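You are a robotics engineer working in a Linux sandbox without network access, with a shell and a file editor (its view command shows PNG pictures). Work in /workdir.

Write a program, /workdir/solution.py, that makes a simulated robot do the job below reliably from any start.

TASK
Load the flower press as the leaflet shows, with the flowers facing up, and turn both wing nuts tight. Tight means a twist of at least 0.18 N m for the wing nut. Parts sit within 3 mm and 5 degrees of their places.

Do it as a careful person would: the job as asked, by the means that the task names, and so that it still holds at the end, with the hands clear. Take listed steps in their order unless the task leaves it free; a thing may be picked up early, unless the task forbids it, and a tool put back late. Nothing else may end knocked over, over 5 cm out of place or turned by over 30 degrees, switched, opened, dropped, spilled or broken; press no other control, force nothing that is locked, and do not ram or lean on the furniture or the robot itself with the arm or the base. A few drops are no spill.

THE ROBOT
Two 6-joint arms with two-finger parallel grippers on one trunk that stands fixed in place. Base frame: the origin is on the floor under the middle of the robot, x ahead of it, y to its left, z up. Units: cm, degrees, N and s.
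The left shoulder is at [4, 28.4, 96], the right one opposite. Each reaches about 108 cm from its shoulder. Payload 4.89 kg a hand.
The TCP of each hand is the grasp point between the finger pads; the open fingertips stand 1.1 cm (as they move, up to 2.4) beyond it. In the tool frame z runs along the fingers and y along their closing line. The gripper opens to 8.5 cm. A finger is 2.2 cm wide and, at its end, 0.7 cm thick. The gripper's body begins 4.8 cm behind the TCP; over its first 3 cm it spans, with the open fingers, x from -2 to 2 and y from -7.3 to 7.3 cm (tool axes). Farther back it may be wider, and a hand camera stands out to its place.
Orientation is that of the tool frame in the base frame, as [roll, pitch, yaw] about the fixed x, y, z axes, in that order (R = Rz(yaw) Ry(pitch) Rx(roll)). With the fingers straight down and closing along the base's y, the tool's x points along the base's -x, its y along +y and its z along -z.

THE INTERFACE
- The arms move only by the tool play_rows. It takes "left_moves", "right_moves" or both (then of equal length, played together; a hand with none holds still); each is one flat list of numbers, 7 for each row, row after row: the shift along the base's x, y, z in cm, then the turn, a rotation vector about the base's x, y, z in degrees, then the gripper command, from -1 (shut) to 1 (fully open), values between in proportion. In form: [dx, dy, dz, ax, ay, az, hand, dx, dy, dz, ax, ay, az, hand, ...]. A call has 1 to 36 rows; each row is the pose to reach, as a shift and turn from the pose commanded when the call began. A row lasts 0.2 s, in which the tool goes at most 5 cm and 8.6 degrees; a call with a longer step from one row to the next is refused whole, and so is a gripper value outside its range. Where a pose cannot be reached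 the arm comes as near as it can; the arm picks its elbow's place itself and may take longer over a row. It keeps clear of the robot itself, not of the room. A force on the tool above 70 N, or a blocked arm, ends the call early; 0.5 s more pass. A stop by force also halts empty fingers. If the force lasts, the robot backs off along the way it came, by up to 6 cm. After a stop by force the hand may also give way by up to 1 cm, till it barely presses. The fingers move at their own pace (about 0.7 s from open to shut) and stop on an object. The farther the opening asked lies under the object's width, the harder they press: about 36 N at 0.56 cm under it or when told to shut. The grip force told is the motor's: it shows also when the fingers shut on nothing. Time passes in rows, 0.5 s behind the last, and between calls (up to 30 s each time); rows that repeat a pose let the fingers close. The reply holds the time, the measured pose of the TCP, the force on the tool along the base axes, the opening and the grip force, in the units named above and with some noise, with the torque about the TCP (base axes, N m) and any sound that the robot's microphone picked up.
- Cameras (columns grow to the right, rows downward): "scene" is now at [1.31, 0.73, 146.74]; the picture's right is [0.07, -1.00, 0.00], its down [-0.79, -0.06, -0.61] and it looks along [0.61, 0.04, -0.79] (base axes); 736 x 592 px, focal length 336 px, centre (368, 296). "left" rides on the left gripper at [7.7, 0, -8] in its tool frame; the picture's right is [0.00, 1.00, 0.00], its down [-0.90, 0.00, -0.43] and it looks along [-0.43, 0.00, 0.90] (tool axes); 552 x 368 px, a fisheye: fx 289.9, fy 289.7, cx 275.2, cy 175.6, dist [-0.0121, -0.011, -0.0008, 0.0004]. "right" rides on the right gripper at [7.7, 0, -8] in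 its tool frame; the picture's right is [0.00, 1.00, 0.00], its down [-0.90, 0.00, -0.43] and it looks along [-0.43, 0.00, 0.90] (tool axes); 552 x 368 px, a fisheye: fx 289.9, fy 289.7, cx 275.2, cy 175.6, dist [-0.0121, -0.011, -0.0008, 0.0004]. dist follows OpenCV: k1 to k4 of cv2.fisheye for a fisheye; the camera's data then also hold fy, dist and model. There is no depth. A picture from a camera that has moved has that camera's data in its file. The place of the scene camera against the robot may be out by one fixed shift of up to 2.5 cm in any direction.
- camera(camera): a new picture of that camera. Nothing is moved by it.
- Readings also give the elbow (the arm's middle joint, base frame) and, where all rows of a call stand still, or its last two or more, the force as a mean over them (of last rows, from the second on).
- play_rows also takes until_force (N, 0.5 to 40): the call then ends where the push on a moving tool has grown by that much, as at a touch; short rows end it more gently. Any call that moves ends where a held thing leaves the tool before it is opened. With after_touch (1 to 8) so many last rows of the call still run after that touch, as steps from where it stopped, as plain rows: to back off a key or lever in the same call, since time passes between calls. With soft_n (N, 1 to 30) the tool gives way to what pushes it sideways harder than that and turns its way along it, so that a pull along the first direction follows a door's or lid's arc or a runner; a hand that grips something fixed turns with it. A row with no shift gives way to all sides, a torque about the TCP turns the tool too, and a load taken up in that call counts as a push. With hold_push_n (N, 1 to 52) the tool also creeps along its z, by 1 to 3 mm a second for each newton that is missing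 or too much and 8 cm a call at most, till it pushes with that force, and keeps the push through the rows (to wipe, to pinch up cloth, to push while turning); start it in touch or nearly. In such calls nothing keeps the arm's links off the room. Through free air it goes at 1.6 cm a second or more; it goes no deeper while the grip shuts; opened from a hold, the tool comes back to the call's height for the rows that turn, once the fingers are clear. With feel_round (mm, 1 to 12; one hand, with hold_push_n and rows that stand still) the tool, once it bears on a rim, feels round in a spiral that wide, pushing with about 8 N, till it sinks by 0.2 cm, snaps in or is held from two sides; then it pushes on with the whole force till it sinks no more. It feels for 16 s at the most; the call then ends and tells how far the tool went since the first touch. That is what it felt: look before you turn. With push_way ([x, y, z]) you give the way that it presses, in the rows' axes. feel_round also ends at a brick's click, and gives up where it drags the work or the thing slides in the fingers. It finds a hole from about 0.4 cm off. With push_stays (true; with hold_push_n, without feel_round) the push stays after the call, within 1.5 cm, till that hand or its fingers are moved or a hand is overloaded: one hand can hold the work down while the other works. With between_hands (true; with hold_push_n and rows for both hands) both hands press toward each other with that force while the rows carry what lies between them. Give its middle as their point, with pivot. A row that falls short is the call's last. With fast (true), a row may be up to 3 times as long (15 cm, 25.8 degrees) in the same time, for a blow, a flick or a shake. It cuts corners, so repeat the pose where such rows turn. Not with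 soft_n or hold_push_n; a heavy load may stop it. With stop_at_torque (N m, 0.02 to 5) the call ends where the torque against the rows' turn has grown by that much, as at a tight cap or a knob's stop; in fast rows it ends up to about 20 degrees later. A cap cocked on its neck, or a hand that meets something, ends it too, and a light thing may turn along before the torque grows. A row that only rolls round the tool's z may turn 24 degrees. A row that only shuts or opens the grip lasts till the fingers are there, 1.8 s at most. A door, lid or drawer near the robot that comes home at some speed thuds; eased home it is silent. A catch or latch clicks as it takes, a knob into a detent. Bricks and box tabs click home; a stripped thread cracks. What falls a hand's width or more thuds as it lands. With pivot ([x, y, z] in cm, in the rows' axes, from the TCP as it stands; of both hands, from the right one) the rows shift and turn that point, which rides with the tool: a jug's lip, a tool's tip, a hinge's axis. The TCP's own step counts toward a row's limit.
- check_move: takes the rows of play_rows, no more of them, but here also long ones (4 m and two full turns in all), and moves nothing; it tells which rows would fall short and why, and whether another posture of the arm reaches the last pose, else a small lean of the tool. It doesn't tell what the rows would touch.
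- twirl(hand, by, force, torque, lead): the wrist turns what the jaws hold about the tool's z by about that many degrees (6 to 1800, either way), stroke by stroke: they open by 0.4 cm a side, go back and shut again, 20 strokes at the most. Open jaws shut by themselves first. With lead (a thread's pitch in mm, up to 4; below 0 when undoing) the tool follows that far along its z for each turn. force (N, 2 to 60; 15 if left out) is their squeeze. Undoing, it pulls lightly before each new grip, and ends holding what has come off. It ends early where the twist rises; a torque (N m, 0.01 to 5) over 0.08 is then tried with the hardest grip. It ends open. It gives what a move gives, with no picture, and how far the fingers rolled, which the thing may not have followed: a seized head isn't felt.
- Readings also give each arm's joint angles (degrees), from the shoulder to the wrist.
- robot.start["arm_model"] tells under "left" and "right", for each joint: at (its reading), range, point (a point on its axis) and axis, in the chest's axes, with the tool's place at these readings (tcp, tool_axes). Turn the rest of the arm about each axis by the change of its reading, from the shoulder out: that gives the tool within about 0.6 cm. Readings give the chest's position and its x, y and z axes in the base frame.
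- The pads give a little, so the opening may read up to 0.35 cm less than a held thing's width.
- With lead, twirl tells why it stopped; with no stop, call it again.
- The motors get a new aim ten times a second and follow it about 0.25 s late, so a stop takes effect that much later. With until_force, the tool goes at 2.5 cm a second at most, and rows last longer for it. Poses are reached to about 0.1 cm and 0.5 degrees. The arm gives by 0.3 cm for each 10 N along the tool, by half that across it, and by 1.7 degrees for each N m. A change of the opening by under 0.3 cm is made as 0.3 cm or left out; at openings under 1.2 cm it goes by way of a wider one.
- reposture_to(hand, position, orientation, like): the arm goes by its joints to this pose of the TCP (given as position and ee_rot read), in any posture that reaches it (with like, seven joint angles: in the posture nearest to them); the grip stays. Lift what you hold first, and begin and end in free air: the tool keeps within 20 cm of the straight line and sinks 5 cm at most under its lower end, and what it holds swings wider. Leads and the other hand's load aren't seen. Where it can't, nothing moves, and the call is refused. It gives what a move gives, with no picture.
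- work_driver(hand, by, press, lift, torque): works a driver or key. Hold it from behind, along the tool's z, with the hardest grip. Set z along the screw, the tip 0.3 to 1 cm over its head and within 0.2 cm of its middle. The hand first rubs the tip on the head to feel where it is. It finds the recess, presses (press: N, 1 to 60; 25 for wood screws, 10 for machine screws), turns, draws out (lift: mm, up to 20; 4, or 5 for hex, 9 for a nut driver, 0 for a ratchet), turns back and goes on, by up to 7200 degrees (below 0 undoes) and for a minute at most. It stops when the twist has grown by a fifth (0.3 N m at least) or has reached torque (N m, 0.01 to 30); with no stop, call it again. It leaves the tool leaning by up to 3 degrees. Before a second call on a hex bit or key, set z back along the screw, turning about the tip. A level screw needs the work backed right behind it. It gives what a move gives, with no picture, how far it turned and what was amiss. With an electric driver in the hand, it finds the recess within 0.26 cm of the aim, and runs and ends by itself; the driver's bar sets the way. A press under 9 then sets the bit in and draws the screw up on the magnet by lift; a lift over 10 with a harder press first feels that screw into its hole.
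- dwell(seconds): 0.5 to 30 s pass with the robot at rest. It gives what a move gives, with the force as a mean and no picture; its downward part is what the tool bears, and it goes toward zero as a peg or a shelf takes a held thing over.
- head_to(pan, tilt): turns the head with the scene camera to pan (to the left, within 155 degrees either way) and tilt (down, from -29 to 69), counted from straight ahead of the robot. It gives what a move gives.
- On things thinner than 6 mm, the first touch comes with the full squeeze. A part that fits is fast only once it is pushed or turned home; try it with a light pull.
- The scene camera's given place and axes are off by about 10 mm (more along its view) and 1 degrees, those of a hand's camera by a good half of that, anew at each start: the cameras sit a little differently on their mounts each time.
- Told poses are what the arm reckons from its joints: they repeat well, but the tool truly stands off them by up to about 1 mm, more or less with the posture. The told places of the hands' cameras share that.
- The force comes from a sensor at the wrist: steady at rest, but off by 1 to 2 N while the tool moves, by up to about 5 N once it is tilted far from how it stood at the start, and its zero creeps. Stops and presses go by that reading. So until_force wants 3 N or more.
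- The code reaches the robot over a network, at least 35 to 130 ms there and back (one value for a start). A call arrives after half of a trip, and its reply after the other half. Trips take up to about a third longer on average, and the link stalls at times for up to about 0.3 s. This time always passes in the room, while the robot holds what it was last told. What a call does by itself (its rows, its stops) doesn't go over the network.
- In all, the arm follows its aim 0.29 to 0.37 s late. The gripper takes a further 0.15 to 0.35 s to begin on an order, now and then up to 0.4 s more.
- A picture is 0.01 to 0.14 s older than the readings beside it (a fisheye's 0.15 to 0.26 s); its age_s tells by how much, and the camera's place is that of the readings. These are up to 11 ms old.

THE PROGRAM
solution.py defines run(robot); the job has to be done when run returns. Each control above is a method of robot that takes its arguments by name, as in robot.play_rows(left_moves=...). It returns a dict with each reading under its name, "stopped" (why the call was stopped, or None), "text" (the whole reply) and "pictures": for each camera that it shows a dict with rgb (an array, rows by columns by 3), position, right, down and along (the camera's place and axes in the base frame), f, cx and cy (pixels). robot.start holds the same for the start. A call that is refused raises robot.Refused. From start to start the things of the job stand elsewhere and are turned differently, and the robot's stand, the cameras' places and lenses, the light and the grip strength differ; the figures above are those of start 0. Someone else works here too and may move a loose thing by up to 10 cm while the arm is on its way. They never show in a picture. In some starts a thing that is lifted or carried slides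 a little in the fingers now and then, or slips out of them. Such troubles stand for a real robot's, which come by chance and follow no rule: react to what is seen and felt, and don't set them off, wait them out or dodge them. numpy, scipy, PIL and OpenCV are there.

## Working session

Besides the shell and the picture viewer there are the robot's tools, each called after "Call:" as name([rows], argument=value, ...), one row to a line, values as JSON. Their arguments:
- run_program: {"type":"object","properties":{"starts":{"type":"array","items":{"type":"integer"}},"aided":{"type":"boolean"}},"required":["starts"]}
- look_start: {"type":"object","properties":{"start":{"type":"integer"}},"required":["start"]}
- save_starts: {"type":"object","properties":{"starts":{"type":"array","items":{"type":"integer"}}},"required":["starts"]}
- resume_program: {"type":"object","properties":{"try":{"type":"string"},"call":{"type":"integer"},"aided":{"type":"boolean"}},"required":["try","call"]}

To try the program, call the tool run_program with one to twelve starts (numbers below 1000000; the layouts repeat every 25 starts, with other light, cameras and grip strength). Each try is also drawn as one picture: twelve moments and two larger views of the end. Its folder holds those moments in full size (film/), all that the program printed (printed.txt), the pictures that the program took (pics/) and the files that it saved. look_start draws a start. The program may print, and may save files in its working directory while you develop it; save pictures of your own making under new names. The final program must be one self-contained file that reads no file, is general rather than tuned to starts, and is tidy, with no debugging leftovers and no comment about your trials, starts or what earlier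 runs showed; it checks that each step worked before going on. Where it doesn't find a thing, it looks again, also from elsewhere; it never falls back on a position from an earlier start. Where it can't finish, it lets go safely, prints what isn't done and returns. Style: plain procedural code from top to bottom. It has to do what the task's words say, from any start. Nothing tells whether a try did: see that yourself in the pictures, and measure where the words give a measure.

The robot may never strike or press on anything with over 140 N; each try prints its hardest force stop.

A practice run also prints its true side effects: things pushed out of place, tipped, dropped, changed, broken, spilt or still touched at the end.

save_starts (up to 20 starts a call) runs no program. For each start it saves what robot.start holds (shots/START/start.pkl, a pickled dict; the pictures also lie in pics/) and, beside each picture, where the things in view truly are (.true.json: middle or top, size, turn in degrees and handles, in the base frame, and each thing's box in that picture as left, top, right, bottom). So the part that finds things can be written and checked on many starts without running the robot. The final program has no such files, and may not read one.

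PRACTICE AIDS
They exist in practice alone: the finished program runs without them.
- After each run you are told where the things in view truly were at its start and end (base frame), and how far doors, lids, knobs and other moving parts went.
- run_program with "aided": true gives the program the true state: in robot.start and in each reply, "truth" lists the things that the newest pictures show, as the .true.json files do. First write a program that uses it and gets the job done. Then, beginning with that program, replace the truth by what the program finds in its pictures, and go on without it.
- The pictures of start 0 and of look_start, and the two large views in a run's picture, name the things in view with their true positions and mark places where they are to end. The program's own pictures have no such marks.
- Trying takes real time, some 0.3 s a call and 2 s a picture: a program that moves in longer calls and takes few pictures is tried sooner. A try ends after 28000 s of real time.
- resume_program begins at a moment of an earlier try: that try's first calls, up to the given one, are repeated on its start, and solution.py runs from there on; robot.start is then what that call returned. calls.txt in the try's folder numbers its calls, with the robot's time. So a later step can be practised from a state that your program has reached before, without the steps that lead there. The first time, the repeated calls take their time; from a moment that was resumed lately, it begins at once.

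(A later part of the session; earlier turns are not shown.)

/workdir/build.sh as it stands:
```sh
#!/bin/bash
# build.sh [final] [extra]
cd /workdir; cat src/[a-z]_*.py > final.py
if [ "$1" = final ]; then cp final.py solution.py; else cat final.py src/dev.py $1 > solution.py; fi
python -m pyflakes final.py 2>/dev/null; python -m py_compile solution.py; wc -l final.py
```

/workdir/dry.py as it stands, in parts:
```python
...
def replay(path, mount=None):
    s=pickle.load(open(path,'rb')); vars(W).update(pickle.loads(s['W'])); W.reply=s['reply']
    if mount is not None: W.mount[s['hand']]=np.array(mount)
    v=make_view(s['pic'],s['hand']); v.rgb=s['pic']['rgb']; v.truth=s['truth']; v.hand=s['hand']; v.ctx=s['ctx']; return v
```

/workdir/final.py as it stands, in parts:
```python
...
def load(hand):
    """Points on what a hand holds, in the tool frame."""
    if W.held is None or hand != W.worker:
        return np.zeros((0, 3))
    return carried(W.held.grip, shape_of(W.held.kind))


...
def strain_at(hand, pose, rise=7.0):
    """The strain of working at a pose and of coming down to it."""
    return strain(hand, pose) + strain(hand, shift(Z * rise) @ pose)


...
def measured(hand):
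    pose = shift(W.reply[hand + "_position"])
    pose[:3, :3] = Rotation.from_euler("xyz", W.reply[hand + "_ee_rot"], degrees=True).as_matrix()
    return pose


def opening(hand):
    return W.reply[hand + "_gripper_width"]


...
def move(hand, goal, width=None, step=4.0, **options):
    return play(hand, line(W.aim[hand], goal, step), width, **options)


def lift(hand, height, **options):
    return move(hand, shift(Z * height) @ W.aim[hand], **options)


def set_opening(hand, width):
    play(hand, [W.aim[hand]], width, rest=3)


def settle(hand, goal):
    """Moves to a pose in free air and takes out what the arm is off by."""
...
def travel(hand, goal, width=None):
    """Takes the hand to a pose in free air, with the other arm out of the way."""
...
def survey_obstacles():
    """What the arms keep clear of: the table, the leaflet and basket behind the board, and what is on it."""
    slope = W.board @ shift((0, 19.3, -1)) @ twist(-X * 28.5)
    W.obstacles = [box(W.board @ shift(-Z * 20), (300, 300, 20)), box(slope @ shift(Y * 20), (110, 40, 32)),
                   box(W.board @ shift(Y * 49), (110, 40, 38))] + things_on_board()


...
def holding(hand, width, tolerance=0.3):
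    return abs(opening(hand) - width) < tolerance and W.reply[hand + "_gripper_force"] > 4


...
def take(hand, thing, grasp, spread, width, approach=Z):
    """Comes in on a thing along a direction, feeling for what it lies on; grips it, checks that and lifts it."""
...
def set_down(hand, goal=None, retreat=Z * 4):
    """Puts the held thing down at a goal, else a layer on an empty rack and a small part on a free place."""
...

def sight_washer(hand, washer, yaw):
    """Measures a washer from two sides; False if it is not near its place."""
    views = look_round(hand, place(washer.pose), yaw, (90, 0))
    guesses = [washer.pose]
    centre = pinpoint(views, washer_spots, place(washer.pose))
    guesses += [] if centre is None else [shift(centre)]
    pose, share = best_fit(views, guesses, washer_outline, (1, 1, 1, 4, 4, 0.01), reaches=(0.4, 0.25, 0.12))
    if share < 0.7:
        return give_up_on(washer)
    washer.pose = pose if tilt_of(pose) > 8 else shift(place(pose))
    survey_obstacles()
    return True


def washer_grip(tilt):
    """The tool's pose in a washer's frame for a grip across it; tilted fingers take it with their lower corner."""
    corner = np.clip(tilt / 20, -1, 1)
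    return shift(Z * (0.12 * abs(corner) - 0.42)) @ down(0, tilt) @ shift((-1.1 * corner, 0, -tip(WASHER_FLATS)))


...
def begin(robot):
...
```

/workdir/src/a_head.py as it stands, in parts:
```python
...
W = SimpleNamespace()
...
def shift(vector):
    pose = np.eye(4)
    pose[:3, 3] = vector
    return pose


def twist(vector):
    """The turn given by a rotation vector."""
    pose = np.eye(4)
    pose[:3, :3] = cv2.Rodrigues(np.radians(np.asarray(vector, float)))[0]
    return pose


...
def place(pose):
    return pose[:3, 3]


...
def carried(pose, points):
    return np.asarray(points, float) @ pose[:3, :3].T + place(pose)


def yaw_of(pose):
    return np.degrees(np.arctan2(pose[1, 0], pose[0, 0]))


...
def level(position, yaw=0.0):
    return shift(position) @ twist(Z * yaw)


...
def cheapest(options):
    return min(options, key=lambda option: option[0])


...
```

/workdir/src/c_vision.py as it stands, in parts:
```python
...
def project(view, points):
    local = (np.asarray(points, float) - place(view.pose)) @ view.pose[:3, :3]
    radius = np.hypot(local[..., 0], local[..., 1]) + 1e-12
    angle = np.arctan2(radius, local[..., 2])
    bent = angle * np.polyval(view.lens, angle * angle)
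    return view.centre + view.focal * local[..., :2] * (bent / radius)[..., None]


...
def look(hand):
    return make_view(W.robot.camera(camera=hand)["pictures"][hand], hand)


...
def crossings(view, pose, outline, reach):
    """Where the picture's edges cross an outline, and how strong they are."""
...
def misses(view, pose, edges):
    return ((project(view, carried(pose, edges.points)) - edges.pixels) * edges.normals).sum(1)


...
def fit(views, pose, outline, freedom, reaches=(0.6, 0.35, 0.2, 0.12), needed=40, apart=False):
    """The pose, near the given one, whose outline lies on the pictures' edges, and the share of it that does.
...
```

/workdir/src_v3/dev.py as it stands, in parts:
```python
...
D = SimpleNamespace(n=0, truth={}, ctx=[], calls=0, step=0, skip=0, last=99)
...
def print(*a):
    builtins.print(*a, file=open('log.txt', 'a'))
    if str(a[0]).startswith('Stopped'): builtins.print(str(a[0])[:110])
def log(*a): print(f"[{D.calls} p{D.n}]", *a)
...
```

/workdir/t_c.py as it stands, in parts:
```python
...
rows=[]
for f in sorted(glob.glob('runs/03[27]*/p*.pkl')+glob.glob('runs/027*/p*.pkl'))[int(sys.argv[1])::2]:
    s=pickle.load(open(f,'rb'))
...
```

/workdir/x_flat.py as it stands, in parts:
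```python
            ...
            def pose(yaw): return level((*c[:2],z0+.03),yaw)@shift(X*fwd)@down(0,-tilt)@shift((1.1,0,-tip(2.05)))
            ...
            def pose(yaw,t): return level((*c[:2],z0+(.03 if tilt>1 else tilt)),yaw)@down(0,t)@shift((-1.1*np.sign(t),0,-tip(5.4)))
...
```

```bash
cd /workdir && cat > x_flat2.py <<'E'
def tr(name): return [t for t in D.truth if t['name']==name]
def _run(robot):
    begin(robot); D.truth=robot.start['truth']; h='right'; r=np.random.default_rng(int(abs(robot.start['pictures']['scene']['position'][0])*1000))
    pl=tr('press plate')[0]; W.board=level((*pl['centre'][:2],75),pl['yaw'])@shift((-26.5,4.1,0))
    b=tr('press base')[0]; W.base=level((*b['centre'][:2],75),b['yaw'])
    W.loose=[SimpleNamespace(kind='nut',pose=shift(np.array(t['centre'])-Z*.8)) for t in tr('wing nut')]+[SimpleNamespace(kind='plate',pose=W.board@shift((26.5,-4.1,1)))]; fixed=list(W.loose); survey_obstacles()
    spot=carried(W.board,(14,-12,0)); by=yaw_of(W.board)
    def now(name,c): return min(tr(name),key=lambda t:norm(np.array(t['centre'])-c))
    w=SimpleNamespace(kind='washer',pose=level(carried(W.board,(22.5,-12,.8)),by+90+22.5),lost=False)
    take(h,w,w.pose@washer_grip(0),3.2,2.05)
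    set_down(h,level(spot,0)); W.loose=list(fixed); survey_obstacles(); look(h); c=np.array(now('washer',spot)['centre'])
    combos=[(t,b,a) for t in (-45,-30,-15,0) for b in (0.1,0.25) for a in (1.25,1.9)]
    for i in list(r.permutation(16))+list(r.permutation(16))[:6]:
        tilt,bear,ask=combos[i]
        p=np.array([*c[:2],75])+r.uniform(-.08,.08,3)*(1,1,0)
        cost,yaw=cheapest((strain_at(h,level(p,y)@washer_grip(tilt),3)+r.uniform(0,1.5),y) for y in r.uniform(0,360,30))
        g=level(p,yaw)@washer_grip(tilt); rel=(yaw-now('washer',c)['yaw'])%45-22.5
        try:
            travel(h,shift(Z*3)@g,2.9); settle(h,shift(Z*1.2)@g); f0=W.reply[h+'_force'][2]
            t=move(h,shift(-Z*.4)@g,step=.15,until_force=4); z=measured(h)[2,3]
            lift(h,-bear); f1=W.reply[h+'_force'][2]; set_opening(h,ask); m=f"tilt {tilt} bear {bear} ask {ask} rel {rel:.0f} touch {t} F {f1-f0:.1f} {W.reply[h+'_force'][2]-f0:.1f} rise {measured(h)[2,3]-z:.2f} w{opening(h)} f{W.reply[h+'_gripper_force']}"
            ok=holding(h,2.05,.3)
            if ok:
                try:
                    set_opening(h,1.25); lift(h,1.0); a=W.aim[h]; move(h,shift((-8,4,1))@a@twist(Z*10)); move(h,a); look(h); ok=holding(h,2.05,.3); t=now('washer',c); m+=f" | w{opening(h)} {t['centre'][2]} t{t['tilt']}"
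                    move(h,shift((spot-c)*(1,1,0)+Z*.5)@g)
                except Trouble as e: ok=False; m+=' | LOST'
            log('RES',ok,m)
        except Trouble as e: log('ERR',e)
        with suppress(Trouble): set_opening(h,3.3)
        lift(h,2); look(h); c=np.array(now('washer',c)['centre'])
        if norm(c-spot)>9: break
E
./build.sh x_flat2.py
```

```text
1840 final.py
```

Call:
run_program(starts=[0,25,50,8,33,58], aided=true)

```text
start 0: the program ran to its end; ended at 464 s after 237 calls; force stops 0; side effects: none; picture: runs/038_start0/film.png
truly, at the start (base frame, cm): press base middle [68.2, 9.6, 78.2], turned -107.0 degrees; pink flower blotter middle [43.4, 20.1, 76.2], turned -45.0 degrees; plain blotter middle [49.3, 26.0, 76.2], turned -45.0 degrees; blue flower blotter middle [86.8, -11.4, 76.2], turned -45.0 degrees; plain blotter middle [37.5, 14.1, 76.2], turned -45.0 degrees; yellow flower blotter middle [55.3, 32.0, 76.3], turned -45.0 degrees; plain blotter middle [92.8, -5.5, 76.3], turned -45.0 degrees; press plate middle [80.9, -17.4, 76.6], turned -45.0 degrees; washer middle [72.5, -20.1, 75.9], turned -45.0 degrees; washer middle [78.1, -25.8, 75.9], turned -45.0 degrees; wing nut middle [56.2, 2.5, 75.9], turned -45.0 degrees; wing nut middle [63.3, -4.6, 75.9], turned -45.0 degrees; flower pressing board middle [65.1, 4.3, 75.1], turned -45.0 degrees; grey silicone mat middle [72.9, 8.9, 74.1], turned -135.0 degrees; stencil wallet middle [77.4, 49.9, 90.7], turned -135.0 degrees; cling film box middle [67.8, 60.0, 93.2], turned -135.0 degrees
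truly, at the end (base frame, cm): press base middle [68.2, 9.6, 78.2], turned -107.0 degrees; pink flower blotter middle [43.4, 20.1, 76.2], turned -45.0 degrees; plain blotter middle [49.3, 26.0, 76.2], turned -45.0 degrees; blue flower blotter middle [86.9, -11.4, 76.2], turned -45.0 degrees; plain blotter middle [37.5, 14.1, 76.2], turned -45.0 degrees; yellow flower blotter middle [55.3, 32.0, 76.3], turned -45.0 degrees; plain blotter middle [92.8, -5.5, 76.3], turned -45.0 degrees; press plate middle [80.9, -17.4, 76.6], turned -45.0 degrees; washer middle [66.2, -14.4, 75.1], turned -123.0 degrees; washer middle [78.2, -25.8, 75.9], turned -45.0 degrees; wing nut middle [56.2, 2.5, 75.9], turned -45.0 degrees; wing nut middle [63.3, -4.6, 75.9], turned -45.0 degrees; flower pressing board middle [65.1, 4.3, 75.1], turned -45.0 degrees; grey silicone mat middle [72.9, 8.9, 74.1], turned -135.0 degrees; cling film box middle [67.8, 60.0, 93.2], turned -135.0 degrees; transfer tape roll middle [70.2, 72.1, 90.7], turned -135.0 degrees

start 25: the program ran to its end; ended at 443 s after 244 calls; force stops 1, the hardest at 70 N; side effects: none; picture: runs/038_start25/film.png
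truly, at the start (base frame, cm): press base middle [68.2, 9.6, 78.2], turned -107.0 degrees; pink flower blotter middle [43.4, 20.1, 76.2], turned -45.0 degrees; plain blotter middle [49.3, 26.0, 76.2], turned -45.0 degrees; blue flower blotter middle [86.8, -11.4, 76.2], turned -45.0 degrees; plain blotter middle [37.5, 14.1, 76.2], turned -45.0 degrees; yellow flower blotter middle [55.3, 32.0, 76.3], turned -45.0 degrees; plain blotter middle [92.8, -5.5, 76.3], turned -45.0 degrees; press plate middle [80.9, -17.4, 76.6], turned -45.0 degrees; washer middle [72.5, -20.1, 75.9], turned -45.0 degrees; washer middle [78.1, -25.8, 75.9], turned -45.0 degrees; wing nut middle [56.2, 2.5, 75.9], turned -45.0 degrees; wing nut middle [63.3, -4.6, 75.9], turned -45.0 degrees; flower pressing board middle [65.1, 4.3, 75.1], turned -45.0 degrees; grey silicone mat middle [72.9, 8.9, 74.1], turned -135.0 degrees; stencil wallet middle [77.4, 49.9, 90.7], turned -135.0 degrees; flower press leaflet middle [91.5, 19.4, 87.4], turned -45.0 degrees
truly, at the end (base frame, cm): press base middle [68.2, 9.5, 78.2], turned -107.0 degrees; pink flower blotter middle [43.4, 20.1, 76.2], turned -45.0 degrees; plain blotter middle [49.4, 26.0, 76.2], turned -45.0 degrees; blue flower blotter middle [86.9, -11.4, 76.2], turned -45.0 degrees; plain blotter middle [37.5, 14.1, 76.2], turned -45.0 degrees; yellow flower blotter middle [55.3, 32.0, 76.3], turned -45.0 degrees; plain blotter middle [92.8, -5.5, 76.3], turned -45.0 degrees; press plate middle [80.9, -17.4, 76.6], turned -45.0 degrees; washer middle [66.2, -14.2, 75.1], turned -71.0 degrees; washer middle [78.2, -25.8, 75.9], turned -45.0 degrees; wing nut middle [56.2, 2.5, 75.9], turned -45.0 degrees; wing nut middle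 [63.3, -4.6, 75.9], turned -45.0 degrees; flower pressing board middle [65.1, 4.2, 75.1], turned -45.0 degrees; grey silicone mat middle [72.9, 8.9, 74.1], turned -135.0 degrees; cling film box middle [67.8, 60.0, 93.2], turned -135.0 degrees; transfer tape roll middle [70.2, 72.1, 90.7], turned -135.0 degrees

start 50: the program ran to its end; ended at 454 s after 240 calls; force stops 0; side effects: none; picture: runs/038_start50/film.png
truly, at the start (base frame, cm): press base middle [68.2, 9.5, 78.2], turned -107.0 degrees; pink flower blotter middle [43.4, 20.1, 76.2], turned -45.0 degrees; plain blotter middle [49.4, 26.0, 76.2], turned -45.0 degrees; blue flower blotter middle [86.8, -11.5, 76.2], turned -45.0 degrees; plain blotter middle [37.5, 14.1, 76.2], turned -45.0 degrees; yellow flower blotter middle [55.3, 32.0, 76.3], turned -45.0 degrees; plain blotter middle [92.8, -5.5, 76.3], turned -45.0 degrees; press plate middle [80.9, -17.4, 76.6], turned -45.0 degrees; washer middle [72.5, -20.2, 75.9], turned -45.0 degrees; washer middle [78.1, -25.8, 75.9], turned -45.0 degrees; wing nut middle [56.2, 2.5, 75.9], turned -45.0 degrees; wing nut middle [63.3, -4.6, 75.9], turned -45.0 degrees; flower pressing board middle [65.1, 4.2, 75.1], turned -45.0 degrees; grey silicone mat middle [72.9, 8.9, 74.1], turned -135.0 degrees; stencil wallet middle [77.5, 49.9, 90.7], turned -135.0 degrees
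truly, at the end (base frame, cm): press base middle [68.2, 9.5, 78.2], turned -107.0 degrees; pink flower blotter middle [43.4, 20.1, 76.2], turned -45.0 degrees; plain blotter middle [49.4, 26.0, 76.2], turned -45.0 degrees; blue flower blotter middle [86.9, -11.4, 76.2], turned -45.0 degrees; plain blotter middle [37.5, 14.1, 76.2], turned -45.0 degrees; yellow flower blotter middle [55.3, 31.9, 76.3], turned -45.0 degrees; plain blotter middle [92.8, -5.5, 76.3], turned -45.0 degrees; press plate middle [80.9, -17.4, 76.6], turned -45.0 degrees; washer middle [66.7, -14.2, 75.1], turned -159.0 degrees; washer middle [78.2, -25.8, 75.9], turned -45.0 degrees; wing nut middle [56.2, 2.5, 75.9], turned -45.0 degrees; wing nut middle [63.3, -4.6, 75.9], turned -45.0 degrees; flower pressing board middle [65.1, 4.2, 75.1], turned -45.0 degrees; grey silicone mat middle [72.9, 8.9, 74.1], turned -135.0 degrees; cling film box middle [67.8, 60.0, 93.2], turned -135.0 degrees; transfer tape roll middle [70.2, 72.1, 90.7], turned -135.0 degrees

start 8: the program ran to its end; ended at 487 s after 247 calls; force stops 0; side effects: none; picture: runs/038_start8/film.png
truly, at the start (base frame, cm): press base middle [72.1, 4.2, 78.2], turned -45.0 degrees; pink flower blotter middle [46.9, 16.6, 76.2], turned -45.0 degrees; plain blotter middle [52.9, 22.5, 76.2], turned -45.0 degrees; blue flower blotter middle [90.4, -15.0, 76.2], turned -45.0 degrees; plain blotter middle [41.0, 10.6, 76.2], turned -45.0 degrees; yellow flower blotter middle [58.8, 28.4, 76.3], turned -45.0 degrees; plain blotter middle [96.3, -9.0, 76.3], turned -45.0 degrees; press plate middle [84.4, -20.9, 76.6], turned -45.0 degrees; washer middle [76.0, -23.7, 75.9], turned -45.0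 degrees; washer middle [81.7, -29.3, 75.9], turned -45.0 degrees; wing nut middle [66.5, -5.3, 75.7], turned 27.0 degrees; wing nut middle [63.7, 1.2, 75.8], turned -106.0 degrees; stencil wallet middle [81.0, 46.4, 90.7], turned -135.0 degrees; flower pressing board middle [68.6, 0.7, 75.1], turned -45.0 degrees; grey silicone mat middle [76.4, 5.4, 74.1], turned -135.0 degrees; cling film box middle [71.3, 56.5, 93.2], turned -135.0 degrees
truly, at the end (base frame, cm): press base middle [72.1, 4.2, 78.2], turned -45.0 degrees; pink flower blotter middle [47.0, 16.5, 76.2], turned -45.0 degrees; plain blotter middle [52.9, 22.5, 76.2], turned -45.0 degrees; blue flower blotter middle [90.4, -15.0, 76.2], turned -45.0 degrees; plain blotter middle [41.0, 10.6, 76.2], turned -45.0 degrees; yellow flower blotter middle [58.8, 28.4, 76.3], turned -45.0 degrees; plain blotter middle [96.3, -9.0, 76.3], turned -45.0 degrees; press plate middle [84.5, -20.9, 76.6], turned -45.0 degrees; washer middle [70.6, -18.6, 75.1], turned -71.0 degrees; washer middle [81.7, -29.3, 75.9], turned -45.0 degrees; wing nut middle [66.3, -5.4, 75.7], turned 27.0 degrees; wing nut middle [63.6, 1.0, 75.7], turned -106.0 degrees; flower pressing board middle [68.6, 0.7, 75.1], turned -45.0 degrees; grey silicone mat middle [76.4, 5.4, 74.1], turned -135.0 degrees; cling film box middle [71.3, 56.5, 93.2], turned -135.0 degrees; transfer tape roll middle [73.8, 68.6, 90.7], turned -135.0 degrees

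start 33: the program ran to its end; ended at 475 s after 257 calls; force stops 0; side effects: none; picture: runs/038_start33/film.png
truly, at the start (base frame, cm): press base middle [72.1, 4.2, 78.2], turned -45.0 degrees; pink flower blotter middle [46.9, 16.6, 76.2], turned -45.0 degrees; plain blotter middle [52.9, 22.5, 76.2], turned -45.0 degrees; blue flower blotter middle [90.4, -15.0, 76.2], turned -45.0 degrees; plain blotter middle [41.0, 10.6, 76.2], turned -45.0 degrees; yellow flower blotter middle [58.8, 28.4, 76.3], turned -45.0 degrees; plain blotter middle [96.3, -9.0, 76.3], turned -45.0 degrees; press plate middle [84.4, -20.9, 76.6], turned -45.0 degrees; washer middle [76.0, -23.7, 75.9], turned -45.0 degrees; washer middle [81.7, -29.3, 75.9], turned -45.0 degrees; wing nut middle [66.5, -5.3, 75.7], turned 27.0 degrees; wing nut middle [63.7, 1.2, 75.8], turned -106.0 degrees; stencil wallet middle [81.0, 46.4, 90.7], turned -135.0 degrees; cling film box middle [71.3, 56.5, 93.2], turned -135.0 degrees; baking paper roll middle [75.7, 53.8, 88.8], turned -135.0 degrees; flower pressing board middle [68.6, 0.7, 75.1], turned -45.0 degrees
truly, at the end (base frame, cm): press base middle [72.1, 4.2, 78.2], turned -45.0 degrees; pink flower blotter middle [47.0, 16.5, 76.2], turned -45.0 degrees; plain blotter middle [52.9, 22.5, 76.2], turned -45.0 degrees; blue flower blotter middle [90.4, -15.0, 76.2], turned -45.0 degrees; plain blotter middle [41.0, 10.6, 76.2], turned -45.0 degrees; yellow flower blotter middle [58.8, 28.4, 76.3], turned -45.0 degrees; plain blotter middle [96.3, -9.0, 76.3], turned -45.0 degrees; press plate middle [84.5, -20.9, 76.6], turned -45.0 degrees; washer middle [70.1, -17.6, 75.1], turned -91.0 degrees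; washer middle [81.7, -29.3, 75.9], turned -45.0 degrees; wing nut middle [66.3, -5.5, 75.7], turned 27.0 degrees; wing nut middle [63.6, 0.9, 75.7], turned -106.0 degrees; flower pressing board middle [68.6, 0.7, 75.1], turned -45.0 degrees; grey silicone mat middle [76.4, 5.4, 74.1], turned -135.0 degrees; cling film box middle [71.3, 56.5, 93.2], turned -135.0 degrees; transfer tape roll middle [73.8, 68.6, 90.7], turned -135.0 degrees

start 58: the program ran to its end; ended at 450 s after 246 calls; force stops 1, the hardest at 70 N; side effects: none; picture: runs/038_start58/film.png
truly, at the start (base frame, cm): press base middle [72.1, 4.2, 78.2], turned -45.0 degrees; pink flower blotter middle [47.0, 16.5, 76.2], turned -45.0 degrees; plain blotter middle [52.9, 22.5, 76.2], turned -45.0 degrees; blue flower blotter middle [90.4, -15.0, 76.2], turned -45.0 degrees; plain blotter middle [41.0, 10.6, 76.2], turned -45.0 degrees; yellow flower blotter middle [58.8, 28.4, 76.3], turned -45.0 degrees; plain blotter middle [96.3, -9.1, 76.3], turned -45.0 degrees; press plate middle [84.4, -20.9, 76.6], turned -45.0 degrees; washer middle [76.0, -23.7, 75.9], turned -45.0 degrees; washer middle [81.7, -29.3, 75.9], turned -45.0 degrees; wing nut middle [66.5, -5.3, 75.7], turned 27.0 degrees; wing nut middle [63.7, 1.2, 75.8], turned -106.0 degrees; large blue mat middle [100.1, -42.8, 74.0], turned -141.0 degrees; flower pressing board middle [68.6, 0.7, 75.1], turned -45.0 degrees; grey silicone mat middle [76.4, 5.4, 74.1], turned -135.0 degrees; stencil wallet middle [81.0, 46.3, 90.7], turned -135.0 degrees
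truly, at the end (base frame, cm): press base middle [72.1, 4.2, 78.2], turned -45.0 degrees; pink flower blotter middle [47.0, 16.5, 76.2], turned -45.0 degrees; plain blotter middle [52.9, 22.5, 76.2], turned -45.0 degrees; blue flower blotter middle [90.4, -15.0, 76.2], turned -45.0 degrees; plain blotter middle [41.0, 10.6, 76.2], turned -45.0 degrees; yellow flower blotter middle [58.8, 28.4, 76.3], turned -45.0 degrees; plain blotter middle [96.3, -9.0, 76.3], turned -45.0 degrees; press plate middle [84.5, -20.9, 76.6], turned -45.0 degrees; washer middle [72.0, -17.8, 75.1], turned -149.0 degrees; washer middle [81.7, -29.3, 75.9], turned -45.0 degrees; wing nut middle [66.3, -5.5, 75.7], turned 27.0 degrees; wing nut middle [63.6, 0.9, 75.7], turned -106.0 degrees; flower pressing board middle [68.6, 0.7, 75.1], turned -45.0 degrees; grey silicone mat middle [76.4, 5.4, 74.1], turned -135.0 degrees; cling film box middle [71.3, 56.5, 93.2], turned -135.0 degrees; large blue mat middle [100.1, -42.8, 74.0], turned -141.0 degrees
```

```bash
cd /workdir; cat runs/038*/log.txt | grep RES | cut -d' ' -f4- | sort -k3,3n -k5,5n -k7,7n | cut -c1-130; grep -h -B2 -A2 'STOP\|ERR' runs/038*/log.txt | grep -v 'held thing' | cut -c1-200 | grep 'STOP\|ERR'
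```

```text
False tilt -45 bear 0.1 ask 1.25 rel -20 touch True F 2.4 3.9 rise 0.04 w1.2 f0.0
False tilt -45 bear 0.1 ask 1.25 rel -21 touch True F 2.9 4.0 rise 0.06 w1.24 f0.1
False tilt -45 bear 0.1 ask 1.25 rel -8 touch True F 2.6 3.1 rise 0.04 w2.05 f36.9 | LOST
False tilt -45 bear 0.1 ask 1.25 rel -8 touch True F 2.9 3.6 rise 0.04 w2.05 f34.6 | LOST
False tilt -45 bear 0.1 ask 1.25 rel 16 touch True F 3.5 5.0 rise 0.05 w1.27 f0.0
False tilt -45 bear 0.1 ask 1.25 rel 20 touch True F 3.4 3.3 rise 0.05 w1.25 f0.0
True tilt -45 bear 0.1 ask 1.25 rel -7 touch True F 1.8 2.0 rise 0.04 w2.04 f31.2 | w2.04 75.9 t0
True tilt -45 bear 0.1 ask 1.25 rel -8 touch True F 2.6 4.9 rise 0.04 w2.04 f28.8 | w2.04 75.9 t1
True tilt -45 bear 0.1 ask 1.25 rel 12 touch True F 1.4 3.0 rise 0.08 w2.08 f24.4 | w2.05 75.9 t0
True tilt -45 bear 0.1 ask 1.25 rel 3 touch True F 2.9 3.3 rise 0.03 w2.04 f27.9 | w2.04 76.0 t0
False tilt -45 bear 0.1 ask 1.9 rel -16 touch True F 2.8 6.8 rise 0.15 w1.73 f3.5
False tilt -45 bear 0.1 ask 1.9 rel 15 touch True F 2.7 3.0 rise 0.04 w2.08 f16.8 | LOST
True tilt -45 bear 0.1 ask 1.9 rel -1 touch True F 2.8 2.9 rise 0.03 w2.03 f35.3 | w2.03 76.0 t0
True tilt -45 bear 0.1 ask 1.9 rel -4 touch True F 1.9 3.0 rise 0.02 w2.04 f30.8 | w2.04 75.9 t0
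True tilt -45 bear 0.1 ask 1.9 rel -4 touch True F 2.3 3.3 rise 0.03 w2.05 f4.8 | w2.05 75.9 t0
True tilt -45 bear 0.1 ask 1.9 rel -6 touch True F 1.6 1.7 rise 0.03 w2.05 f26.6 | w2.05 75.9 t0
False tilt -45 bear 0.25 ask 1.25 rel -10 touch True F 4.2 6.8 rise 0.05 w2.04 f32.6 | w2.04 75.7 t0 | LOST
False tilt -45 bear 0.25 ask 1.25 rel 14 touch True F 4.9 8.1 rise 0.04 w2.09 f26.8 | LOST
False tilt -45 bear 0.25 ask 1.25 rel 17 touch True F 5.7 6.2 rise 0.02 w1.27 f0.7
True tilt -45 bear 0.25 ask 1.25 rel -0 touch True F 5.7 8.4 rise 0.03 w2.05 f26.4 | w2.05 75.8 t0
True tilt -45 bear 0.25 ask 1.25 rel 6 touch True F 5.5 5.8 rise 0.04 w2.05 f38.9 | w2.05 75.8 t0
True tilt -45 bear 0.25 ask 1.25 rel 8 touch True F 5.8 6.3 rise 0.01 w2.05 f40.7 | w2.05 75.7 t0
False tilt -45 bear 0.25 ask 1.9 rel -21 touch True F 5.1 7.5 rise 0.02 w1.89 f0.0
True tilt -45 bear 0.25 ask 1.9 rel -1 touch True F 6.2 6.6 rise 0.01 w2.04 f31.1 | w2.04 75.8 t0
True tilt -45 bear 0.25 ask 1.9 rel -3 touch True F 5.6 7.3 rise 0.05 w2.03 f36.0 | w2.03 75.8 t0
True tilt -45 bear 0.25 ask 1.9 rel -4 touch True F 5.0 7.5 rise 0.02 w2.04 f32.9 | w2.04 75.8 t1
True tilt -45 bear 0.25 ask 1.9 rel 12 touch True F 4.7 7.5 rise 0.05 w2.05 f36.5 | w2.05 75.8 t0
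False tilt -30 bear 0.1 ask 1.25 rel -14 touch True F 2.9 9.0 rise 0.21 w1.13 f1.9
False tilt -30 bear 0.1 ask 1.25 rel -15 touch True F 2.6 8.0 rise 0.24 w1.2 f0.0
False tilt -30 bear 0.1 ask 1.25 rel -18 touch True F 3.1 8.4 rise 0.20 w0.92 f1.4
False tilt -30 bear 0.1 ask 1.25 rel 18 touch True F 3.2 7.1 rise 0.22 w1.27 f0.0
False tilt -30 bear 0.1 ask 1.25 rel 21 touch True F 2.8 7.2 rise 0.22 w1.27 f0.4
True tilt -30 bear 0.1 ask 1.25 rel 10 touch True F 2.9 4.7 rise 0.09 w2.0 f43.7 | w2.0 75.9 t0
True tilt -30 bear 0.1 ask 1.25 rel 4 touch True F 3.2 5.2 rise 0.05 w2.05 f39.1 | w2.05 75.9 t0
False tilt -30 bear 0.1 ask 1.9 rel 15 touch True F 2.0 2.5 rise 0.06 w1.96 f1.1
False tilt -30 bear 0.1 ask 1.9 rel 19 touch True F 2.5 3.8 rise 0.05 w1.87 f0.4
False tilt -30 bear 0.1 ask 1.9 rel 21 touch True F 3.5 6.2 rise 0.20 w1.73 f2.8
True tilt -30 bear 0.1 ask 1.9 rel -1 touch True F 2.1 3.1 rise 0.03 w2.05 f4.2 | w2.05 75.9 t0
True tilt -30 bear 0.1 ask 1.9 rel -3 touch True F 3.2 4.2 rise 0.04 w2.05 f4.1 | w2.05 75.9 t0
True tilt -30 bear 0.1 ask 1.9 rel 1 touch True F 3.4 4.3 rise 0.04 w2.04 f4.9 | w2.04 75.9 t0
False tilt -30 bear 0.25 ask 1.25 rel 13 touch True F 4.6 6.4 rise 0.05 w2.05 f36.1 | w2.05 75.8 t1 | LOST
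False tilt -30 bear 0.25 ask 1.25 rel 20 touch True F 5.4 11.3 rise 0.21 w1.19 f0.0
True tilt -30 bear 0.25 ask 1.25 rel -3 touch True F 7.0 7.1 rise 0.05 w2.03 f35.6 | w2.03 75.7 t0
True tilt -30 bear 0.25 ask 1.25 rel -5 touch True F 7.0 8.3 rise 0.06 w2.04 f28.7 | w2.04 75.7 t0
True tilt -30 bear 0.25 ask 1.25 rel 0 touch True F 4.2 6.7 rise 0.05 w2.04 f31.3 | w2.04 75.8 t0
True tilt -30 bear 0.25 ask 1.25 rel 16 touch True F 5.1 7.1 rise 0.02 w2.05 f21.2 | w2.05 75.8 t1
True tilt -30 bear 0.25 ask 1.25 rel 8 touch True F 4.2 6.9 rise 0.03 w2.04 f25.8 | w2.04 75.7 t0
False tilt -30 bear 0.25 ask 1.9 rel -22 touch True F 5.1 8.9 rise 0.15 w1.85 f7.9 | LOST
False tilt -30 bear 0.25 ask 1.9 rel 20 touch True F 4.7 10.0 rise 0.19 w1.57 f1.4
True tilt -30 bear 0.25 ask 1.9 rel -3 touch True F 6.3 6.7 rise 0.04 w2.03 f15.3 | w2.03 75.8 t0
False tilt -15 bear 0.1 ask 1.25 rel -18 touch True F 2.2 7.0 rise 0.19 w1.32 f0.1
False tilt -15 bear 0.1 ask 1.25 rel 11 touch True F 2.0 6.3 rise 0.19 w1.24 f0.0
False tilt -15 bear 0.1 ask 1.25 rel 16 touch True F 2.9 6.9 rise 0.21 w1.24 f0.6
False tilt -15 bear 0.1 ask 1.25 rel 18 touch True F 3.2 8.2 rise 0.21 w1.23 f0.1
True tilt -15 bear 0.1 ask 1.25 rel -3 touch True F 2.7 3.0 rise 0.05 w2.04 f30.9 | w2.04 75.9 t0
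True tilt -15 bear 0.1 ask 1.25 rel 1 touch True F 2.5 3.0 rise 0.04 w2.05 f43.4 | w2.05 75.9 t0
False tilt -15 bear 0.1 ask 1.9 rel 12 touch True F 2.6 6.4 rise 0.20 w1.49 f0.2
False tilt -15 bear 0.1 ask 1.9 rel 20 touch True F 3.3 7.1 rise 0.19 w1.63 f3.2
True tilt -15 bear 0.1 ask 1.9 rel -5 touch True F 3.1 4.3 rise 0.04 w2.05 f4.9 | w2.05 75.9 t0
False tilt -15 bear 0.25 ask 1.25 rel -10 touch True F 5.0 11.0 rise 0.26 w1.0 f0.2
False tilt -15 bear 0.25 ask 1.25 rel 13 touch True F 4.9 10.8 rise 0.23 w0.84 f1.5
True tilt -15 bear 0.25 ask 1.25 rel -2 touch True F 4.5 7.9 rise 0.05 w2.04 f32.7 | w1.99 75.7 t0
True tilt -15 bear 0.25 ask 1.25 rel -5 touch True F 4.5 7.3 rise 0.04 w2.05 f20.8 | w2.05 75.8 t0
False tilt -15 bear 0.25 ask 1.9 rel -22 touch True F 4.1 8.5 rise 0.19 w1.67 f3.2
False tilt -15 bear 0.25 ask 1.9 rel -22 touch True F 5.2 8.0 rise 0.15 w1.73 f3.6
False tilt -15 bear 0.25 ask 1.9 rel 12 touch True F 5.6 9.7 rise 0.16 w1.57 f2.0
False tilt 0 bear 0.1 ask 1.25 rel -11 touch True F 2.3 9.4 rise 0.25 w1.11 f1.6
False tilt 0 bear 0.1 ask 1.25 rel -18 touch True F 3.1 9.0 rise 0.24 w1.0 f0.0
False tilt 0 bear 0.1 ask 1.25 rel -5 touch True F 1.9 7.0 rise 0.23 w1.27 f2.3
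False tilt 0 bear 0.1 ask 1.25 rel 12 touch True F 1.9 7.9 rise 0.24 w1.27 f0.0
False tilt 0 bear 0.1 ask 1.25 rel 14 touch True F 3.0 9.1 rise 0.26 w1.25 f0.0
False tilt 0 bear 0.1 ask 1.25 rel 15 touch True F 2.5 8.2 rise 0.27 w0.92 f1.9
False tilt 0 bear 0.1 ask 1.25 rel 18 touch True F 2.7 6.2 rise 0.23 w1.2 f0.0
False tilt 0 bear 0.1 ask 1.25 rel 22 touch True F 1.9 7.9 rise 0.25 w1.2 f0.0
False tilt 0 bear 0.1 ask 1.25 rel 9 touch True F 2.9 8.1 rise 0.26 w1.0 f1.7
False tilt 0 bear 0.1 ask 1.9 rel -16 touch True F 3.0 6.7 rise 0.21 w1.92 f0.1
False tilt 0 bear 0.1 ask 1.9 rel 13 touch True F 2.5 7.5 rise 0.18 w1.88 f0.0
False tilt 0 bear 0.1 ask 1.9 rel 20 touch True F 2.5 6.6 rise 0.18 w1.97 f0.2
False tilt 0 bear 0.1 ask 1.9 rel 20 touch True F 3.2 7.3 rise 0.20 w1.92 f1.4
False tilt 0 bear 0.1 ask 1.9 rel 3 touch True F 2.3 8.1 rise 0.23 w1.57 f0.1
False tilt 0 bear 0.1 ask 1.9 rel 8 touch True F 3.3 6.4 rise 0.18 w1.92 f0.9
False tilt 0 bear 0.25 ask 1.25 rel -14 touch True F 4.0 11.1 rise 0.23 w0.79 f1.8
False tilt 0 bear 0.25 ask 1.25 rel -15 touch True F 4.4 10.4 rise 0.27 w0.84 f1.5
False tilt 0 bear 0.25 ask 1.25 rel -22 touch True F 4.8 10.0 rise 0.26 w1.11 f1.7
False tilt 0 bear 0.25 ask 1.25 rel -22 touch True F 5.4 10.6 rise 0.24 w1.27 f0.3
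False tilt 0 bear 0.25 ask 1.25 rel 13 touch True F 5.8 11.5 rise 0.26 w1.27 f1.1
False tilt 0 bear 0.25 ask 1.25 rel 21 touch True F 4.6 10.8 rise 0.25 w1.25 f0.1
False tilt 0 bear 0.25 ask 1.25 rel 22 touch True F 7.1 11.4 rise 0.22 w1.27 f1.8
False tilt 0 bear 0.25 ask 1.25 rel 6 touch True F 4.5 9.5 rise 0.24 w1.24 f0.0
False tilt 0 bear 0.25 ask 1.9 rel -20 touch True F 6.5 9.1 rise 0.22 w1.56 f0.1
False tilt 0 bear 0.25 ask 1.9 rel -3 touch True F 4.1 6.7 rise 0.13 w1.96 f1.3
False tilt 0 bear 0.25 ask 1.9 rel -3 touch True F 6.7 7.6 rise 0.05 w1.97 f2.5
False tilt 0 bear 0.25 ask 1.9 rel 12 touch True F 6.3 8.0 rise 0.17 w2.0 f0.6
False tilt 0 bear 0.25 ask 1.9 rel 13 touch True F 4.8 10.7 rise 0.24 w1.57 f0.8
False tilt 0 bear 0.25 ask 1.9 rel 3 touch True F 5.7 8.2 rise 0.14 w1.92 f1.4
[199 p22] STOP stopped in row 2 (right hand): the force on the tool passed its limit at 70 N (the readings are from after the stop); the commanded pose is now the measured one
[199 p22] ERR stopped in row 2 (right hand): the force on the tool passed its limit at 70 N (the readings are from after the stop); the commanded pose is now the measured one
[214 p24] STOP stopped in row 2 (right hand): the force on the tool passed its limit at 70 N (the readings are from after the stop); the commanded pose is now the measured one
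[214 p24] ERR stopped in row 2 (right hand): the force on the tool passed its limit at 70 N (the readings are from after the stop); the commanded pose is now the measured one
```

```bash
cd /workdir && grep -h -B3 'passed its limit\|force on the tool passed' runs/038*/trace.txt | cut -c1-230; cat > t1.py <<'E'
exec(open('dry.py').read())
import glob
def corner(views,pose):
    wave=0
    for view in views:
        e=crossings(view,pose,washer_outline,0.15); m=-misses(view,pose,e); m=np.clip(m-np.median(m),-1.5,1.5)
        wave+=(m*np.exp(8j*np.arctan2(e.points[:,1],e.points[:,0]))).mean()
    return np.degrees(np.angle(wave))/8,abs(wave)
ims=[]
for d in sorted(glob.glob('runs/03[27]*')):
    prev=None
    for f in sorted(glob.glob(d+'/p*.pkl')):
        s=pickle.load(open(f,'rb'))
        if 'sight_washer' not in s['ctx']: prev=None; continue
        v=replay(f)
        if prev is None: prev=v; continue
        views=[prev,v]; prev=None
        ts=[t for t in v.truth if t['name']=='washer']
        if not ts: continue
        t=min(ts,key=lambda t:norm(project(v,t['centre'])-(276,176)))
        if 5<t['tilt']<175: continue
        pose,q=fit(views,shift(np.array(t['centre'])-Z*.1),washer_outline,(1,1,1,4,4,.01),(.4,.25,.12))
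        pose=shift(place(pose)); a,m=corner(views,pose)
        print(f[5:],t['centre'][2],round(q,2),'err',round((a-t['yaw']+22.5)%45-22.5,1),'amp',round(m,2))
        if t['centre'][2]<75.3 and len(ims)<8:
            u,w=project(v,t['centre']).astype(int); ims.append(cv2.resize(v.rgb[w-35:w+35,u-35:u+35,::-1],None,fx=4,fy=4,interpolation=cv2.INTER_CUBIC))
cv2.imwrite('m.png',np.vstack([np.hstack(ims[:4]),np.hstack(ims[4:8])]))
E
python t1.py
```

```text
196 0.9s 353.2  [('right_moves', 3)] [66.92, -15.16, 78.48] [179.9, -30.0, 86.1] [0.4, -0.5, 0.5] [0.0, 0.0, 0.04] 2.92 0.0 
197 3.8s 355.6  [('right_moves', 13), ('until_force', 4)] [66.91, -15.18, 77.56] [179.9, -30.0, 86.1] [-0.5, -0.6, 0.7] [0.04, -0.08, -0.02] 2.92 0.1 stopped in row 8 (right hand): the force on the tool changed
198 5.9s 356.9  [('right_moves', 3)] [66.91, -15.18, 77.55] [179.8, -30.0, 86.2] [-0.9, -0.2, 3.3] [0.0, -0.11, -0.01] 2.92 0.1 
199 5.8s 358.2  [('right_moves', 4)] [66.93, -15.24, 77.79] [179.8, -30.2, 86.1] [0.6, -1.7, 3.3] [0.0, -0.02, 0.03] 1.89 0.1 stopped in row 2 (right hand): the force on the tool passed 
--
211 1.0s 389.9  [('right_moves', 3)] [71.46, -18.29, 78.37] [-179.6, -15.1, -43.0] [0.2, 0.4, 0.7] [-0.02, 0.07, 0.02] 2.89 0.1 
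212 4.2s 392.2  [('right_moves', 13), ('until_force', 4)] [71.49, -18.25, 77.54] [-179.7, -15.1, -43.0] [-0.4, 1.2, 1.5] [-0.11, 0.03, 0.0] 2.89 0.3 stopped in row 9 (right hand): the force on the tool changed
213 4.7s 393.5  [('right_moves', 3)] [71.5, -18.25, 77.53] [-179.7, -15.1, -43.0] [-0.7, 1.0, 5.2] [-0.17, 0.12, 0.0] 2.89 0.3 
214 5.8s 394.9  [('right_moves', 4)] [71.51, -18.17, 77.75] [-179.6, -15.0, -43.0] [-2.6, 0.9, 5.3] [-0.03, -0.08, 0.03] 1.27 0.1 stopped in row 2 (right hand): the force on the tool passed 
032_start100/p049.pkl 75.9 0.98 err -21.9 amp 0.12
032_start100/p052.pkl 80.5 1.0 err -22.0 amp 0.12
032_start100/p058.pkl 75.9 1.0 err -21.0 amp 0.07
032_start100/p061.pkl 80.5 1.0 err 20.0 amp 0.05
032_start102/p052.pkl 75.9 0.99 err 15.5 amp 0.08
032_start102/p055.pkl 80.5 0.95 err -19.3 amp 0.13
032_start102/p057.pkl 75.9 1.0 err -20.2 amp 0.06
032_start102/p061.pkl 80.5 0.93 err -15.3 amp 0.02
032_start103/p052.pkl 75.9 1.0 err 5.4 amp 0.01
032_start103/p055.pkl 80.5 0.97 err 19.0 amp 0.05
032_start103/p061.pkl 75.9 1.0 err 17.0 amp 0.02
032_start103/p068.pkl 80.5 1.0 err -21.7 amp 0.01
032_start105/p055.pkl 75.9 1.0 err -3.0 amp 0.02
032_start105/p058.pkl 80.5 0.99 err 18.6 amp 0.03
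032_start105/p060.pkl 75.9 1.0 err -7.2 amp 0.04
032_start105/p064.pkl 80.5 1.0 err 8.0 amp 0.05
032_start106/p056.pkl 75.9 0.99 err -14.2 amp 0.06
032_start106/p059.pkl 80.5 1.0 err -16.2 amp 0.0
032_start106/p061.pkl 75.9 0.97 err -18.6 amp 0.07
032_start106/p075.pkl 80.5 1.0 err 21.3 amp 0.06
032_start106/p077.pkl 80.5 1.0 err -17.5 amp 0.19
032_start110/p055.pkl 75.9 1.0 err -21.7 amp 0.09
032_start110/p058.pkl 80.5 0.95 err 18.9 amp 0.02
032_start110/p060.pkl 75.9 0.99 err -20.8 amp 0.15
032_start110/p063.pkl 80.5 1.0 err 21.0 amp 0.05
037_start200/p055.pkl 75.9 0.99 err -22.0 amp 0.12
037_start200/p058.pkl 75.1 0.97 err 2.5 amp 0.1
037_start200/p060.pkl 75.1 0.96 err -20.1 amp 0.03
037_start200/p062.pkl 75.1 0.93 err -14.6 amp 0.03
037_start200/p064.pkl 75.1 0.86 err -18.3 amp 0.27
037_start200/p067.pkl 80.5 1.0 err 19.6 amp 0.05
037_start200/p069.pkl 75.9 0.97 err -21.5 amp 0.05
037_start200/p072.pkl 75.1 0.81 err -5.2 amp 0.04
037_start200/p075.pkl 75.1 0.77 err -14.4 amp 0.18
037_start200/p085.pkl 75.1 0.88 err 15.4 amp 0.06
037_start200/p095.pkl 75.1 0.89 err 17.5 amp 0.07
037_start200/p105.pkl 75.1 0.91 err -13.0 amp 0.12
037_start200/p115.pkl 75.1 0.86 err 14.0 amp 0.09
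037_start200/p125.pkl 75.1 0.91 err -14.8 amp 0.13
037_start200/p135.pkl 75.1 0.91 err 20.7 amp 0.15
037_start200/p145.pkl 75.1 0.86 err -8.6 amp 0.21
037_start200/p155.pkl 75.1 0.86 err 13.8 amp 0.12
037_start200/p165.pkl 75.1 0.96 err -11.0 amp 0.03
037_start200/p170.pkl 75.1 0.0 err nan amp nan
037_start200/p180.pkl 75.1 0.91 err -18.7 amp 0.06
037_start202/p055.pkl 75.9 1.0 err 7.8 amp 0.01
037_start202/p058.pkl 80.5 1.0 err -22.2 amp 0.09
037_start202/p060.pkl 75.9 1.0 err -20.3 amp 0.05
037_start202/p064.pkl 80.5 0.88 err -8.0 amp 0.12
037_start206/p061.pkl 75.9 0.98 err -18.9 amp 0.02
037_start206/p064.pkl 75.1 0.96 err 13.5 amp 0.06
037_start206/p066.pkl 75.1 0.99 err 7.0 amp 0.04
037_start206/p068.pkl 75.1 0.98 err -9.4 amp 0.04
037_start206/p070.pkl 75.1 1.0 err -9.3 amp 0.03
037_start206/p072.pkl 75.1 0.97 err -8.0 amp 0.08
037_start206/p076.pkl 75.9 0.99 err -5.7 amp 0.03
037_start206/p079.pkl 80.5 0.92 err -22.2 amp 0.1
037_start206/p096.pkl 75.2 0.82 err 22.3 amp 0.03
037_start206/p099.pkl 75.2 0.81 err 16.3 amp 0.04
037_start206/p109.pkl 75.2 0.84 err 18.4 amp 0.12
037_start206/p119.pkl 75.2 0.8 err 19.3 amp 0.1
037_start206/p129.pkl 75.2 0.76 err 2.8 amp 0.04
037_start206/p139.pkl 75.2 0.85 err 5.0 amp 0.1
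037_start206/p149.pkl 75.2 0.77 err 17.3 amp 0.11
037_start206/p159.pkl 75.2 0.82 err 21.1 amp 0.13
037_start206/p169.pkl 75.2 0.77 err -21.7 amp 0.09
037_start206/p179.pkl 75.2 0.81 err 12.8 amp 0.07
037_start206/p189.pkl 75.2 0.78 err 20.0 amp 0.07
037_start206/p199.pkl 75.2 0.9 err 22.3 amp 0.02
037_start208/p058.pkl 75.9 0.96 err -20.5 amp 0.12
037_start208/p061.pkl 75.1 0.99 err 11.3 amp 0.13
037_start208/p063.pkl 75.1 0.96 err -6.3 amp 0.05
037_start208/p065.pkl 75.1 0.97 err -10.4 amp 0.13
037_start208/p068.pkl 75.1 0.96 err -13.7 amp 0.07
037_start208/p070.pkl 75.1 0.93 err 14.9 amp 0.06
037_start208/p072.pkl 75.1 0.94 err 9.4 amp 0.04
037_start208/p074.pkl 75.1 0.95 err -0.0 amp 0.02
037_start208/p077.pkl 80.5 0.99 err -7.7 amp 0.02
037_start208/p079.pkl 75.9 0.99 err 17.6 amp 0.06
037_start208/p082.pkl 75.1 1.0 err 8.6 amp 0.01
037_start208/p085.pkl 75.1 1.0 err 7.8 amp 0.04
037_start208/p087.pkl 75.1 0.98 err -16.6 amp 0.06
037_start208/p089.pkl 75.1 1.0 err -12.0 amp 0.02
037_start208/p091.pkl 75.1 0.98 err 7.1 amp 0.04
037_start208/p095.pkl 80.5 0.98 err 17.7 amp 0.04
037_start209/p057.pkl 75.9 1.0 err 18.4 amp 0.06
037_start209/p060.pkl 75.1 0.98 err 6.6 amp 0.04
037_start209/p063.pkl 75.1 0.97 err 15.0 amp 0.04
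037_start209/p065.pkl 75.1 1.0 err -7.9 amp 0.02
037_start209/p068.pkl 75.1 0.94 err -13.2 amp 0.04
037_start209/p071.pkl 75.1 1.0 err 1.4 amp 0.01
037_start209/p083.pkl 75.1 1.0 err -18.7 amp 0.05
037_start209/p087.pkl 75.9 0.97 err 19.8 amp 0.08
numpy/_core/fromnumeric.py:3860: RuntimeWarning: Mean of empty slice.
  return _methods._mean(a, axis=axis, dtype=dtype,
numpy/_core/_methods.py:144: RuntimeWarning: invalid value encountered in scalar divide
  ret = ret.dtype.type(ret / rcount)
/workdir/t1.py:7: RuntimeWarning: Mean of empty slice.
  wave+=(m*np.exp(8j*np.arctan2(e.points[:,1],e.points[:,0]))).mean()
```

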